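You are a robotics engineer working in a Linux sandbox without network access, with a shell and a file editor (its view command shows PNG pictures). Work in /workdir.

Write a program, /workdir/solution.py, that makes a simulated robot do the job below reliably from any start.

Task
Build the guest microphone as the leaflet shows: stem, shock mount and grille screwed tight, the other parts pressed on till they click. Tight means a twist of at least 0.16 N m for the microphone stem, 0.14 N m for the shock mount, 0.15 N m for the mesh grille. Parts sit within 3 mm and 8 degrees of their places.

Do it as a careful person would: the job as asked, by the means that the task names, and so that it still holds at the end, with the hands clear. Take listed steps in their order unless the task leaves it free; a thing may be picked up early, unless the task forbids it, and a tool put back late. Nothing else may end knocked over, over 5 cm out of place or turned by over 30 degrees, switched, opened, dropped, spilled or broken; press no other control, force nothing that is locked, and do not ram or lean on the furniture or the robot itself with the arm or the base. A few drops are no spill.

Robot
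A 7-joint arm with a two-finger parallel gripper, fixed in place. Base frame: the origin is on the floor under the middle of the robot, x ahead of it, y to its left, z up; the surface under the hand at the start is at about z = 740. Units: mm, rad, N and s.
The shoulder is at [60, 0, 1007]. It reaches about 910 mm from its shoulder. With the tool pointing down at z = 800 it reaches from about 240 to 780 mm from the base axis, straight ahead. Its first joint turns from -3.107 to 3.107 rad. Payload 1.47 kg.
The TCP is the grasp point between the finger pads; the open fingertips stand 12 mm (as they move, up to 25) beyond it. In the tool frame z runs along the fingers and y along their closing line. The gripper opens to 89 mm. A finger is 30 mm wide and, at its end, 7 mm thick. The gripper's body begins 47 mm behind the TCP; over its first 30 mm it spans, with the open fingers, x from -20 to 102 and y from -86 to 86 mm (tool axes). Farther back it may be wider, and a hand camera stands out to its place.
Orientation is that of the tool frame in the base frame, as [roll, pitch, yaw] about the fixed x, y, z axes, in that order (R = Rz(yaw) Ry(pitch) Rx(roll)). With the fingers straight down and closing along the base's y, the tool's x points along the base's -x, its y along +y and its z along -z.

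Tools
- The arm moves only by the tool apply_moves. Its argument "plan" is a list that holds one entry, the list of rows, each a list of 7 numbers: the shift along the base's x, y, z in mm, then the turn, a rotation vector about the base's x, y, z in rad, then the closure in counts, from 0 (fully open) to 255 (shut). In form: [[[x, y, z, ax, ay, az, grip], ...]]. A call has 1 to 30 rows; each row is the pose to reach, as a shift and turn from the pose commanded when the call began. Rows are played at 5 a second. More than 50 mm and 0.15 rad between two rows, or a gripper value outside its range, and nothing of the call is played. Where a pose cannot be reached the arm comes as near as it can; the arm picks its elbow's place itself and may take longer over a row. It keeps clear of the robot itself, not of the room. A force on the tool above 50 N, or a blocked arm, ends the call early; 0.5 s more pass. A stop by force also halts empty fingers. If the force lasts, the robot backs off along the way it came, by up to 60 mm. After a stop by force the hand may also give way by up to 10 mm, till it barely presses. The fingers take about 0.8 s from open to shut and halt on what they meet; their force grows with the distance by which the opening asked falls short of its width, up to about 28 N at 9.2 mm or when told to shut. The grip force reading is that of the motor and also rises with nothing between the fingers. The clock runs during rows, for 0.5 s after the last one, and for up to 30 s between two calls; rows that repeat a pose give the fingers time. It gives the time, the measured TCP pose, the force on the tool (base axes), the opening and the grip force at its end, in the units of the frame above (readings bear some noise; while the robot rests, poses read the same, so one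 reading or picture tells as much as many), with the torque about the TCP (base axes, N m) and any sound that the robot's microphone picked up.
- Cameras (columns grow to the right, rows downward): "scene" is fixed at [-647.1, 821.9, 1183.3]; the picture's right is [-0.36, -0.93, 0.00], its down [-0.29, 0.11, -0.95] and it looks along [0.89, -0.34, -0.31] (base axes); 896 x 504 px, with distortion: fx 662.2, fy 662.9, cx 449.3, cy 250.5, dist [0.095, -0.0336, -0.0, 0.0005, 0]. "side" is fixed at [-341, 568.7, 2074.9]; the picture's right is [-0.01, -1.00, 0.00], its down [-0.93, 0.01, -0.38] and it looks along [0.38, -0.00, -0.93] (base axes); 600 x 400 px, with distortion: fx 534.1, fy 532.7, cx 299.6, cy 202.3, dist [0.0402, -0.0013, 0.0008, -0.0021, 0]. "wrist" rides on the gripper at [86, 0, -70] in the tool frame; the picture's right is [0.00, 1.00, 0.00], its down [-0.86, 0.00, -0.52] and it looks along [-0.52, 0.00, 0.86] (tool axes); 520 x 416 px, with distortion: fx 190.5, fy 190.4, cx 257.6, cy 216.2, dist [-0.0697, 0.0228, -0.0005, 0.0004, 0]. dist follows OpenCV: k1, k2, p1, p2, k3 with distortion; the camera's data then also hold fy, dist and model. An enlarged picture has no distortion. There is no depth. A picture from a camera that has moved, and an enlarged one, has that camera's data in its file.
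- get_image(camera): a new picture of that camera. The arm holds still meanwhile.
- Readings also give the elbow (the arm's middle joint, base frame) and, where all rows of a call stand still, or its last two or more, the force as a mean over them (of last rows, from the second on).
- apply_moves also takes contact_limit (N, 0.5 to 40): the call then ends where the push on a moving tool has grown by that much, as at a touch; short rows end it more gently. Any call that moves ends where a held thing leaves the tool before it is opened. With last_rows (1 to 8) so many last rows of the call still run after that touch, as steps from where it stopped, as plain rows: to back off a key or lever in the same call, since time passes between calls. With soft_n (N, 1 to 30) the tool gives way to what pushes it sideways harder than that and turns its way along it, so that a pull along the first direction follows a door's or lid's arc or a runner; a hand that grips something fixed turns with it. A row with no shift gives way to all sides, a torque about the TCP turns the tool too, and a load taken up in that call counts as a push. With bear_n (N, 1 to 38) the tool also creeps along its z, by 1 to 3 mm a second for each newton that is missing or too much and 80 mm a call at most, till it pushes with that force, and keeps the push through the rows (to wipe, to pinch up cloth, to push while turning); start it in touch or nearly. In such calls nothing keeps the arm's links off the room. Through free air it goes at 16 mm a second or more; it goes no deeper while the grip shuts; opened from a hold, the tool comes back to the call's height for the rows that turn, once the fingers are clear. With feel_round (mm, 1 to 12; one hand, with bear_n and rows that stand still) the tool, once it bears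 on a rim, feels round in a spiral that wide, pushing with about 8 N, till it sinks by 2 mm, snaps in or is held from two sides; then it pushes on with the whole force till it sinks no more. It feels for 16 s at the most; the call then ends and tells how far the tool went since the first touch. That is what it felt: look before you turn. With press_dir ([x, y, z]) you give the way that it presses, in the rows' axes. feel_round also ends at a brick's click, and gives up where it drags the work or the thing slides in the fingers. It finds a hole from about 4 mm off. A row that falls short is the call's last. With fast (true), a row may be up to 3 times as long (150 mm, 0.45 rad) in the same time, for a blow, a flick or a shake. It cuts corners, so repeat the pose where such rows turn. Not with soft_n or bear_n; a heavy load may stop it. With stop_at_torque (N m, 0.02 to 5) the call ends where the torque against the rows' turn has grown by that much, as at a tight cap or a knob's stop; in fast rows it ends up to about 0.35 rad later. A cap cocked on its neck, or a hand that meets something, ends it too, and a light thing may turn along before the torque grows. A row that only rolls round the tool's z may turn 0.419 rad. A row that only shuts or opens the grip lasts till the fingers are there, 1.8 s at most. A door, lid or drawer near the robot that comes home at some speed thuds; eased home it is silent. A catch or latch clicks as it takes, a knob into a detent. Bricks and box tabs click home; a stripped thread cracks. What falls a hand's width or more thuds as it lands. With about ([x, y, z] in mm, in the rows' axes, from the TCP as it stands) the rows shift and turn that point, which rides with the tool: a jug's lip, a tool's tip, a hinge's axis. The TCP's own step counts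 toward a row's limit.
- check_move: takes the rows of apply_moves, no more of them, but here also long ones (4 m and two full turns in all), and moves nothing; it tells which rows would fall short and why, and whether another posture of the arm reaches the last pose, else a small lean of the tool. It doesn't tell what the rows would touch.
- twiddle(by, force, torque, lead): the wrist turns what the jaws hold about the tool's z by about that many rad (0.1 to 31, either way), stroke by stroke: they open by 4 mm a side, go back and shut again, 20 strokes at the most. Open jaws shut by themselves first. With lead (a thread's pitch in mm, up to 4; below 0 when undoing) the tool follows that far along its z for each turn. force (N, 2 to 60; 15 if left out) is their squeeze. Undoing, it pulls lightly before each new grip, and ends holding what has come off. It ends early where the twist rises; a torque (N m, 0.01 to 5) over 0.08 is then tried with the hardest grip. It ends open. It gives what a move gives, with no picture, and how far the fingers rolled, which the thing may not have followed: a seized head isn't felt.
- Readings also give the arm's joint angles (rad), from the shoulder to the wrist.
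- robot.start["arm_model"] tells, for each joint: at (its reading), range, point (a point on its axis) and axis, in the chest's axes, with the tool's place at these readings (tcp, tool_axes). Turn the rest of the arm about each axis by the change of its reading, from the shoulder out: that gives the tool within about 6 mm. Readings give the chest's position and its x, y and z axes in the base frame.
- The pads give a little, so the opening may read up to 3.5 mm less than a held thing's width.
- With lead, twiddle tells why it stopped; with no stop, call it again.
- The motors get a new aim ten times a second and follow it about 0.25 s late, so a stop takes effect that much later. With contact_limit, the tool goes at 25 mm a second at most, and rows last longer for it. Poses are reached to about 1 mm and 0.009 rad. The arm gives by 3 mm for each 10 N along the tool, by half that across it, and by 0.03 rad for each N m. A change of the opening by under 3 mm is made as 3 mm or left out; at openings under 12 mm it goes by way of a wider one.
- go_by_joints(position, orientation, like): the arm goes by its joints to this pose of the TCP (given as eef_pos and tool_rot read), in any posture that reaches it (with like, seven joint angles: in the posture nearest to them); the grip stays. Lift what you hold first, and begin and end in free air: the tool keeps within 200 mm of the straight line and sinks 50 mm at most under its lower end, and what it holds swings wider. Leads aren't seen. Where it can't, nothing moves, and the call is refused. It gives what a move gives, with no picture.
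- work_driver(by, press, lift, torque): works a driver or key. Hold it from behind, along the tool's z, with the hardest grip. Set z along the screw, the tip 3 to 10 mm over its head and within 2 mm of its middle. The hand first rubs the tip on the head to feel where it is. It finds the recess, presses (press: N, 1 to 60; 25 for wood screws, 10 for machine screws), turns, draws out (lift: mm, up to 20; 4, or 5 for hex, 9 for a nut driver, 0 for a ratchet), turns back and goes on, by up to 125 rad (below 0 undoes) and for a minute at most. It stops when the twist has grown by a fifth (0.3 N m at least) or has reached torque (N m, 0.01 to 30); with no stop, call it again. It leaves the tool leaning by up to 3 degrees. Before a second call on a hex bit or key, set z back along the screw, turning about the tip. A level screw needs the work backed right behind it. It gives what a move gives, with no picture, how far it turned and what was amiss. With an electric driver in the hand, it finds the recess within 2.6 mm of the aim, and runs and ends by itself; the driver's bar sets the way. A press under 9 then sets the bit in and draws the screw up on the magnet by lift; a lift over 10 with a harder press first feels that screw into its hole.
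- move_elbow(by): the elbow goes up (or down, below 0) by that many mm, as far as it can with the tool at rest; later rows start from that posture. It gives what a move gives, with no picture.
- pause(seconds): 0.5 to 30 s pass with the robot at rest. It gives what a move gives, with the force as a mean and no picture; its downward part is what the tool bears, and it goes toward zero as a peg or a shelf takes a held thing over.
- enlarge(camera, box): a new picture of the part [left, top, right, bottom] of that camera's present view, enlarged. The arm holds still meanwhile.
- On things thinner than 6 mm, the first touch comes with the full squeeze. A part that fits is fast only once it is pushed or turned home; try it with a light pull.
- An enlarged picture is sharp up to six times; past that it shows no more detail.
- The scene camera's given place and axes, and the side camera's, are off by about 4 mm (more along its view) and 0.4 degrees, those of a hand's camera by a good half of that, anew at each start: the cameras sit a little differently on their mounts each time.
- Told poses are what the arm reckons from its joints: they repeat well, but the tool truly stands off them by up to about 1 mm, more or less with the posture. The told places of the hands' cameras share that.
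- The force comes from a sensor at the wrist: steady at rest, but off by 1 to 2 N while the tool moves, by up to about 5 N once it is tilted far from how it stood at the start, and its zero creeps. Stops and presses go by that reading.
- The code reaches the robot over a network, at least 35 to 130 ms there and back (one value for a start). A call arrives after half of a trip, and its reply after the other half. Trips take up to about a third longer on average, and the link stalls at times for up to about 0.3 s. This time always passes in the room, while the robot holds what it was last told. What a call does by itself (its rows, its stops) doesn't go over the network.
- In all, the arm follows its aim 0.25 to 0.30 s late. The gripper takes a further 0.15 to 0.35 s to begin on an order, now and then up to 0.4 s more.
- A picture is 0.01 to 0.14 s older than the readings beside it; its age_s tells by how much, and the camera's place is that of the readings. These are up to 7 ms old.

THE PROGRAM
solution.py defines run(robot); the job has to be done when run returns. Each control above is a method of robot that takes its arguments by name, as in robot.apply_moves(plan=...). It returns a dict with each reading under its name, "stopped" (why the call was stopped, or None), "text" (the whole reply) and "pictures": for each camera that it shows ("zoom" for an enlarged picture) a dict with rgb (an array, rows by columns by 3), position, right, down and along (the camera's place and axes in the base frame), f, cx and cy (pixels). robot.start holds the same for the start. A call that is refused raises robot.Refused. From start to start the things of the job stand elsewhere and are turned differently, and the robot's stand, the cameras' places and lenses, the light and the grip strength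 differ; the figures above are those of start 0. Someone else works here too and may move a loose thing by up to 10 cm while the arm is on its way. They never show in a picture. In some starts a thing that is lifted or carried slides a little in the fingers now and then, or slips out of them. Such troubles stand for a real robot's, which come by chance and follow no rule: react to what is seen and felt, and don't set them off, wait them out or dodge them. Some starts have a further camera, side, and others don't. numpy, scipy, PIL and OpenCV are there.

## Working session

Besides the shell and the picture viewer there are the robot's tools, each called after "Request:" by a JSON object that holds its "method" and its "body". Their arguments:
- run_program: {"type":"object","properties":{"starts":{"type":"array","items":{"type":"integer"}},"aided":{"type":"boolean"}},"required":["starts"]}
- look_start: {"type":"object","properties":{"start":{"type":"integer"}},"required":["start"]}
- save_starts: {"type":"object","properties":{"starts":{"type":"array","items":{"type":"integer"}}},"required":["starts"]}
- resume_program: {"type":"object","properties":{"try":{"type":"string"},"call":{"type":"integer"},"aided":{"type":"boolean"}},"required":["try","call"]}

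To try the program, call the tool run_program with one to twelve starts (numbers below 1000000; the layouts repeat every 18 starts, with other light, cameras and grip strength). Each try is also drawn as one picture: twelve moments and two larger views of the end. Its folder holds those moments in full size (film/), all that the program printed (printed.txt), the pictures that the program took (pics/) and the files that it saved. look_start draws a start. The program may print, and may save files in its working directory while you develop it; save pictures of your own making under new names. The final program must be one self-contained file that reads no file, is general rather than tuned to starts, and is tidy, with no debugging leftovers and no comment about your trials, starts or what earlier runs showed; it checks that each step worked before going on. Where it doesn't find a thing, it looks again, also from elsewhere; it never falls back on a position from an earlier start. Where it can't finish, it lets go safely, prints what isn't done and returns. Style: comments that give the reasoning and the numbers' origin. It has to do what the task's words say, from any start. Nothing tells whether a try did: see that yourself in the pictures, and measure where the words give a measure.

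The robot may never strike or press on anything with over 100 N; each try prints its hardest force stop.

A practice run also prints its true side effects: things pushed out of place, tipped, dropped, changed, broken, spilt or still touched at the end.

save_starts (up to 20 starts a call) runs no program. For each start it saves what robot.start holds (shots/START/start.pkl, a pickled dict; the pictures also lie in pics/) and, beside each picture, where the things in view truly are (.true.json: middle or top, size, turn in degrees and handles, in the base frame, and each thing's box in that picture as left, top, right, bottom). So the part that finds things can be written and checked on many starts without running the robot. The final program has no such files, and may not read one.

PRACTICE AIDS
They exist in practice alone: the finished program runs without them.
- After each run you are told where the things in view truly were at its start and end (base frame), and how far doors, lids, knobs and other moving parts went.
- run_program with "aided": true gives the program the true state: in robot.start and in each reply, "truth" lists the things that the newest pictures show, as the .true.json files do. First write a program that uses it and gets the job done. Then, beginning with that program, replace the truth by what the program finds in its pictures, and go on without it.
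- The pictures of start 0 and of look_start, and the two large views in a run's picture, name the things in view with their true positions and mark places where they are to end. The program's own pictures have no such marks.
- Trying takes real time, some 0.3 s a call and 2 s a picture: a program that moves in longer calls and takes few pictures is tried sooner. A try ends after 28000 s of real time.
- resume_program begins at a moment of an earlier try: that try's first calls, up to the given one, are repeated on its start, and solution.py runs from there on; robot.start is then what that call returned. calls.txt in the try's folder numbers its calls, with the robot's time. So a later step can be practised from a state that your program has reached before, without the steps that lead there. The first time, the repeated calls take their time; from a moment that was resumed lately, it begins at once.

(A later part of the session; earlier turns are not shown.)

View /workdir/runs/094_start351/film.png

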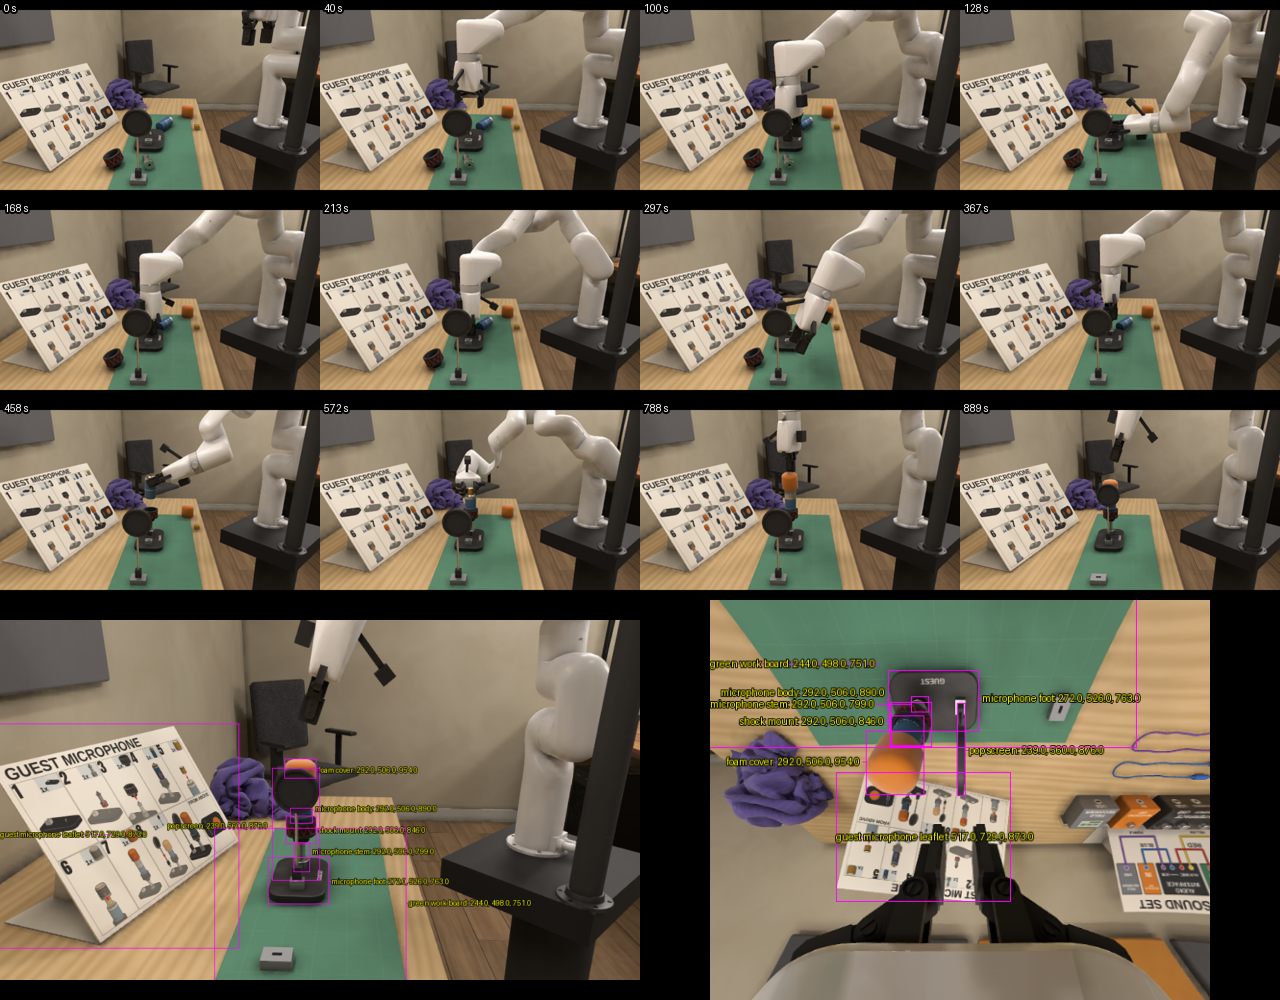

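View /workdir/runs/095_start355/film.png

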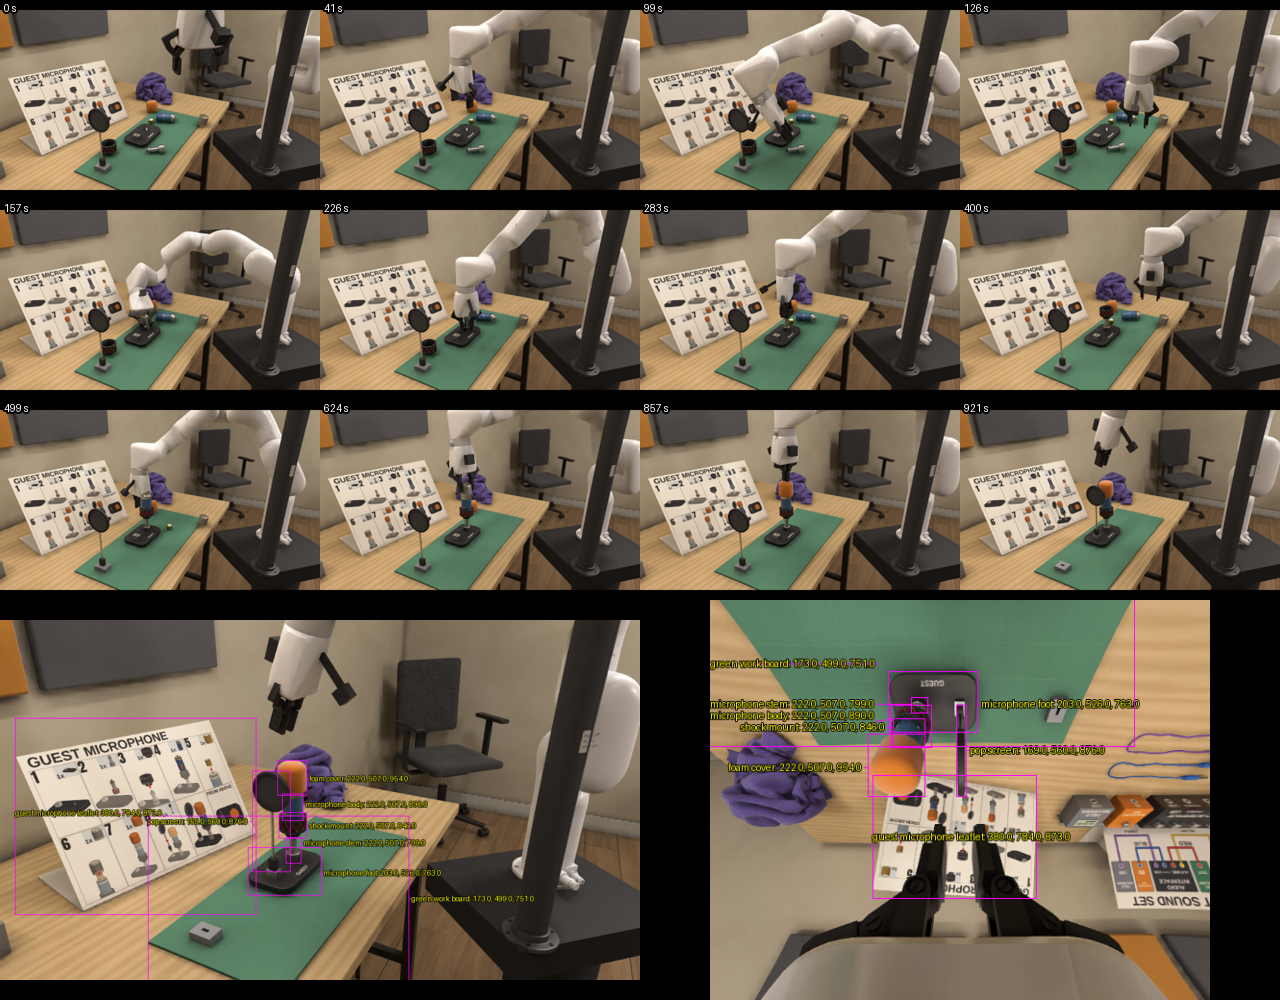

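```bash
cd /workdir && md5sum solution.py final_bak16.py && ls runs/095_start355 && head -c 600 runs/095_start355/calls.txt && echo && grep -n -i -E "twiddle|torque" runs/095_start355/calls.txt | cut -c1-200 | head -30; grep -n -i -E "tight|TWIST" solution.py | cut -c1-140 | head -50
```

```text
7aac4953d994f3be1e653ea7432e3d76  solution.py
7aac4953d994f3be1e653ea7432e3d76  final_bak16.py
calls.txt
film
film.png
pics
printed.txt
solution.py
1 0.2 s check_move
2 5.4 s apply_moves
3 5.5 s enlarge
4 5.5 s enlarge
5 5.6 s check_move
6 7.4 s apply_moves
7 7.5 s enlarge
8 7.5 s enlarge
9 7.6 s check_move
10 9.6 s apply_moves
11 9.7 s enlarge
12 9.7 s enlarge
13 9.9 s check_move
14 11.8 s apply_moves
15 11.9 s enlarge
16 11.9 s enlarge
17 35.5 s check_move
18 36.5 s move_elbow
19 39.7 s apply_moves
20 39.7 s enlarge
21 39.9 s check_move
22 40.8 s move_elbow
23 44.3 s apply_moves
24 44.4 s enlarge
25 44.6 s check_move
26 45.5 s move_elbow
27 50.2 s apply_moves
28 52.4 s apply_moves
29 52.5 s enlarge
30 52.6 s check_move
31 53.6 s move_el
9:feels its twist, a pressed one when its click is heard, and either only once it is seen on its
346:    twist: float = 0.0  # that makes it tight (N m); none for a part that clicks
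366:                   grips=(Grip(30, 16), Grip(16, 38)), twist=0.16, lead=1.25),
368:                   grips=(Grip(58, 24),), twist=0.14, lead=1.25),
375:                   grips=(Grip(43, 26),), twist=0.15, lead=1.0),
1297:        for part in sorted(loose, key=lambda part: (part.round, part.twist > 0, -part.blob)):
1848:        """Turns the part home, stroke by stroke, and on till the twist is well over the mark."""
1860:        turned_by, creep, twists = 0.0, 0, [0.0]
1874:                if creep:  # the twist rises over a third of a radian, up to a hard stop
1881:                twists.append(arm.reply["moment"][2] - unloaded)
1882:                if twists[-1] > 0.07:
1885:                if min(twists[-2:]) > 1.35 * part.twist or twists[-1] > 2.5 * part.twist:
1888:        raise Setback("it turns without getting tight")
1934:        if part.twist:
```

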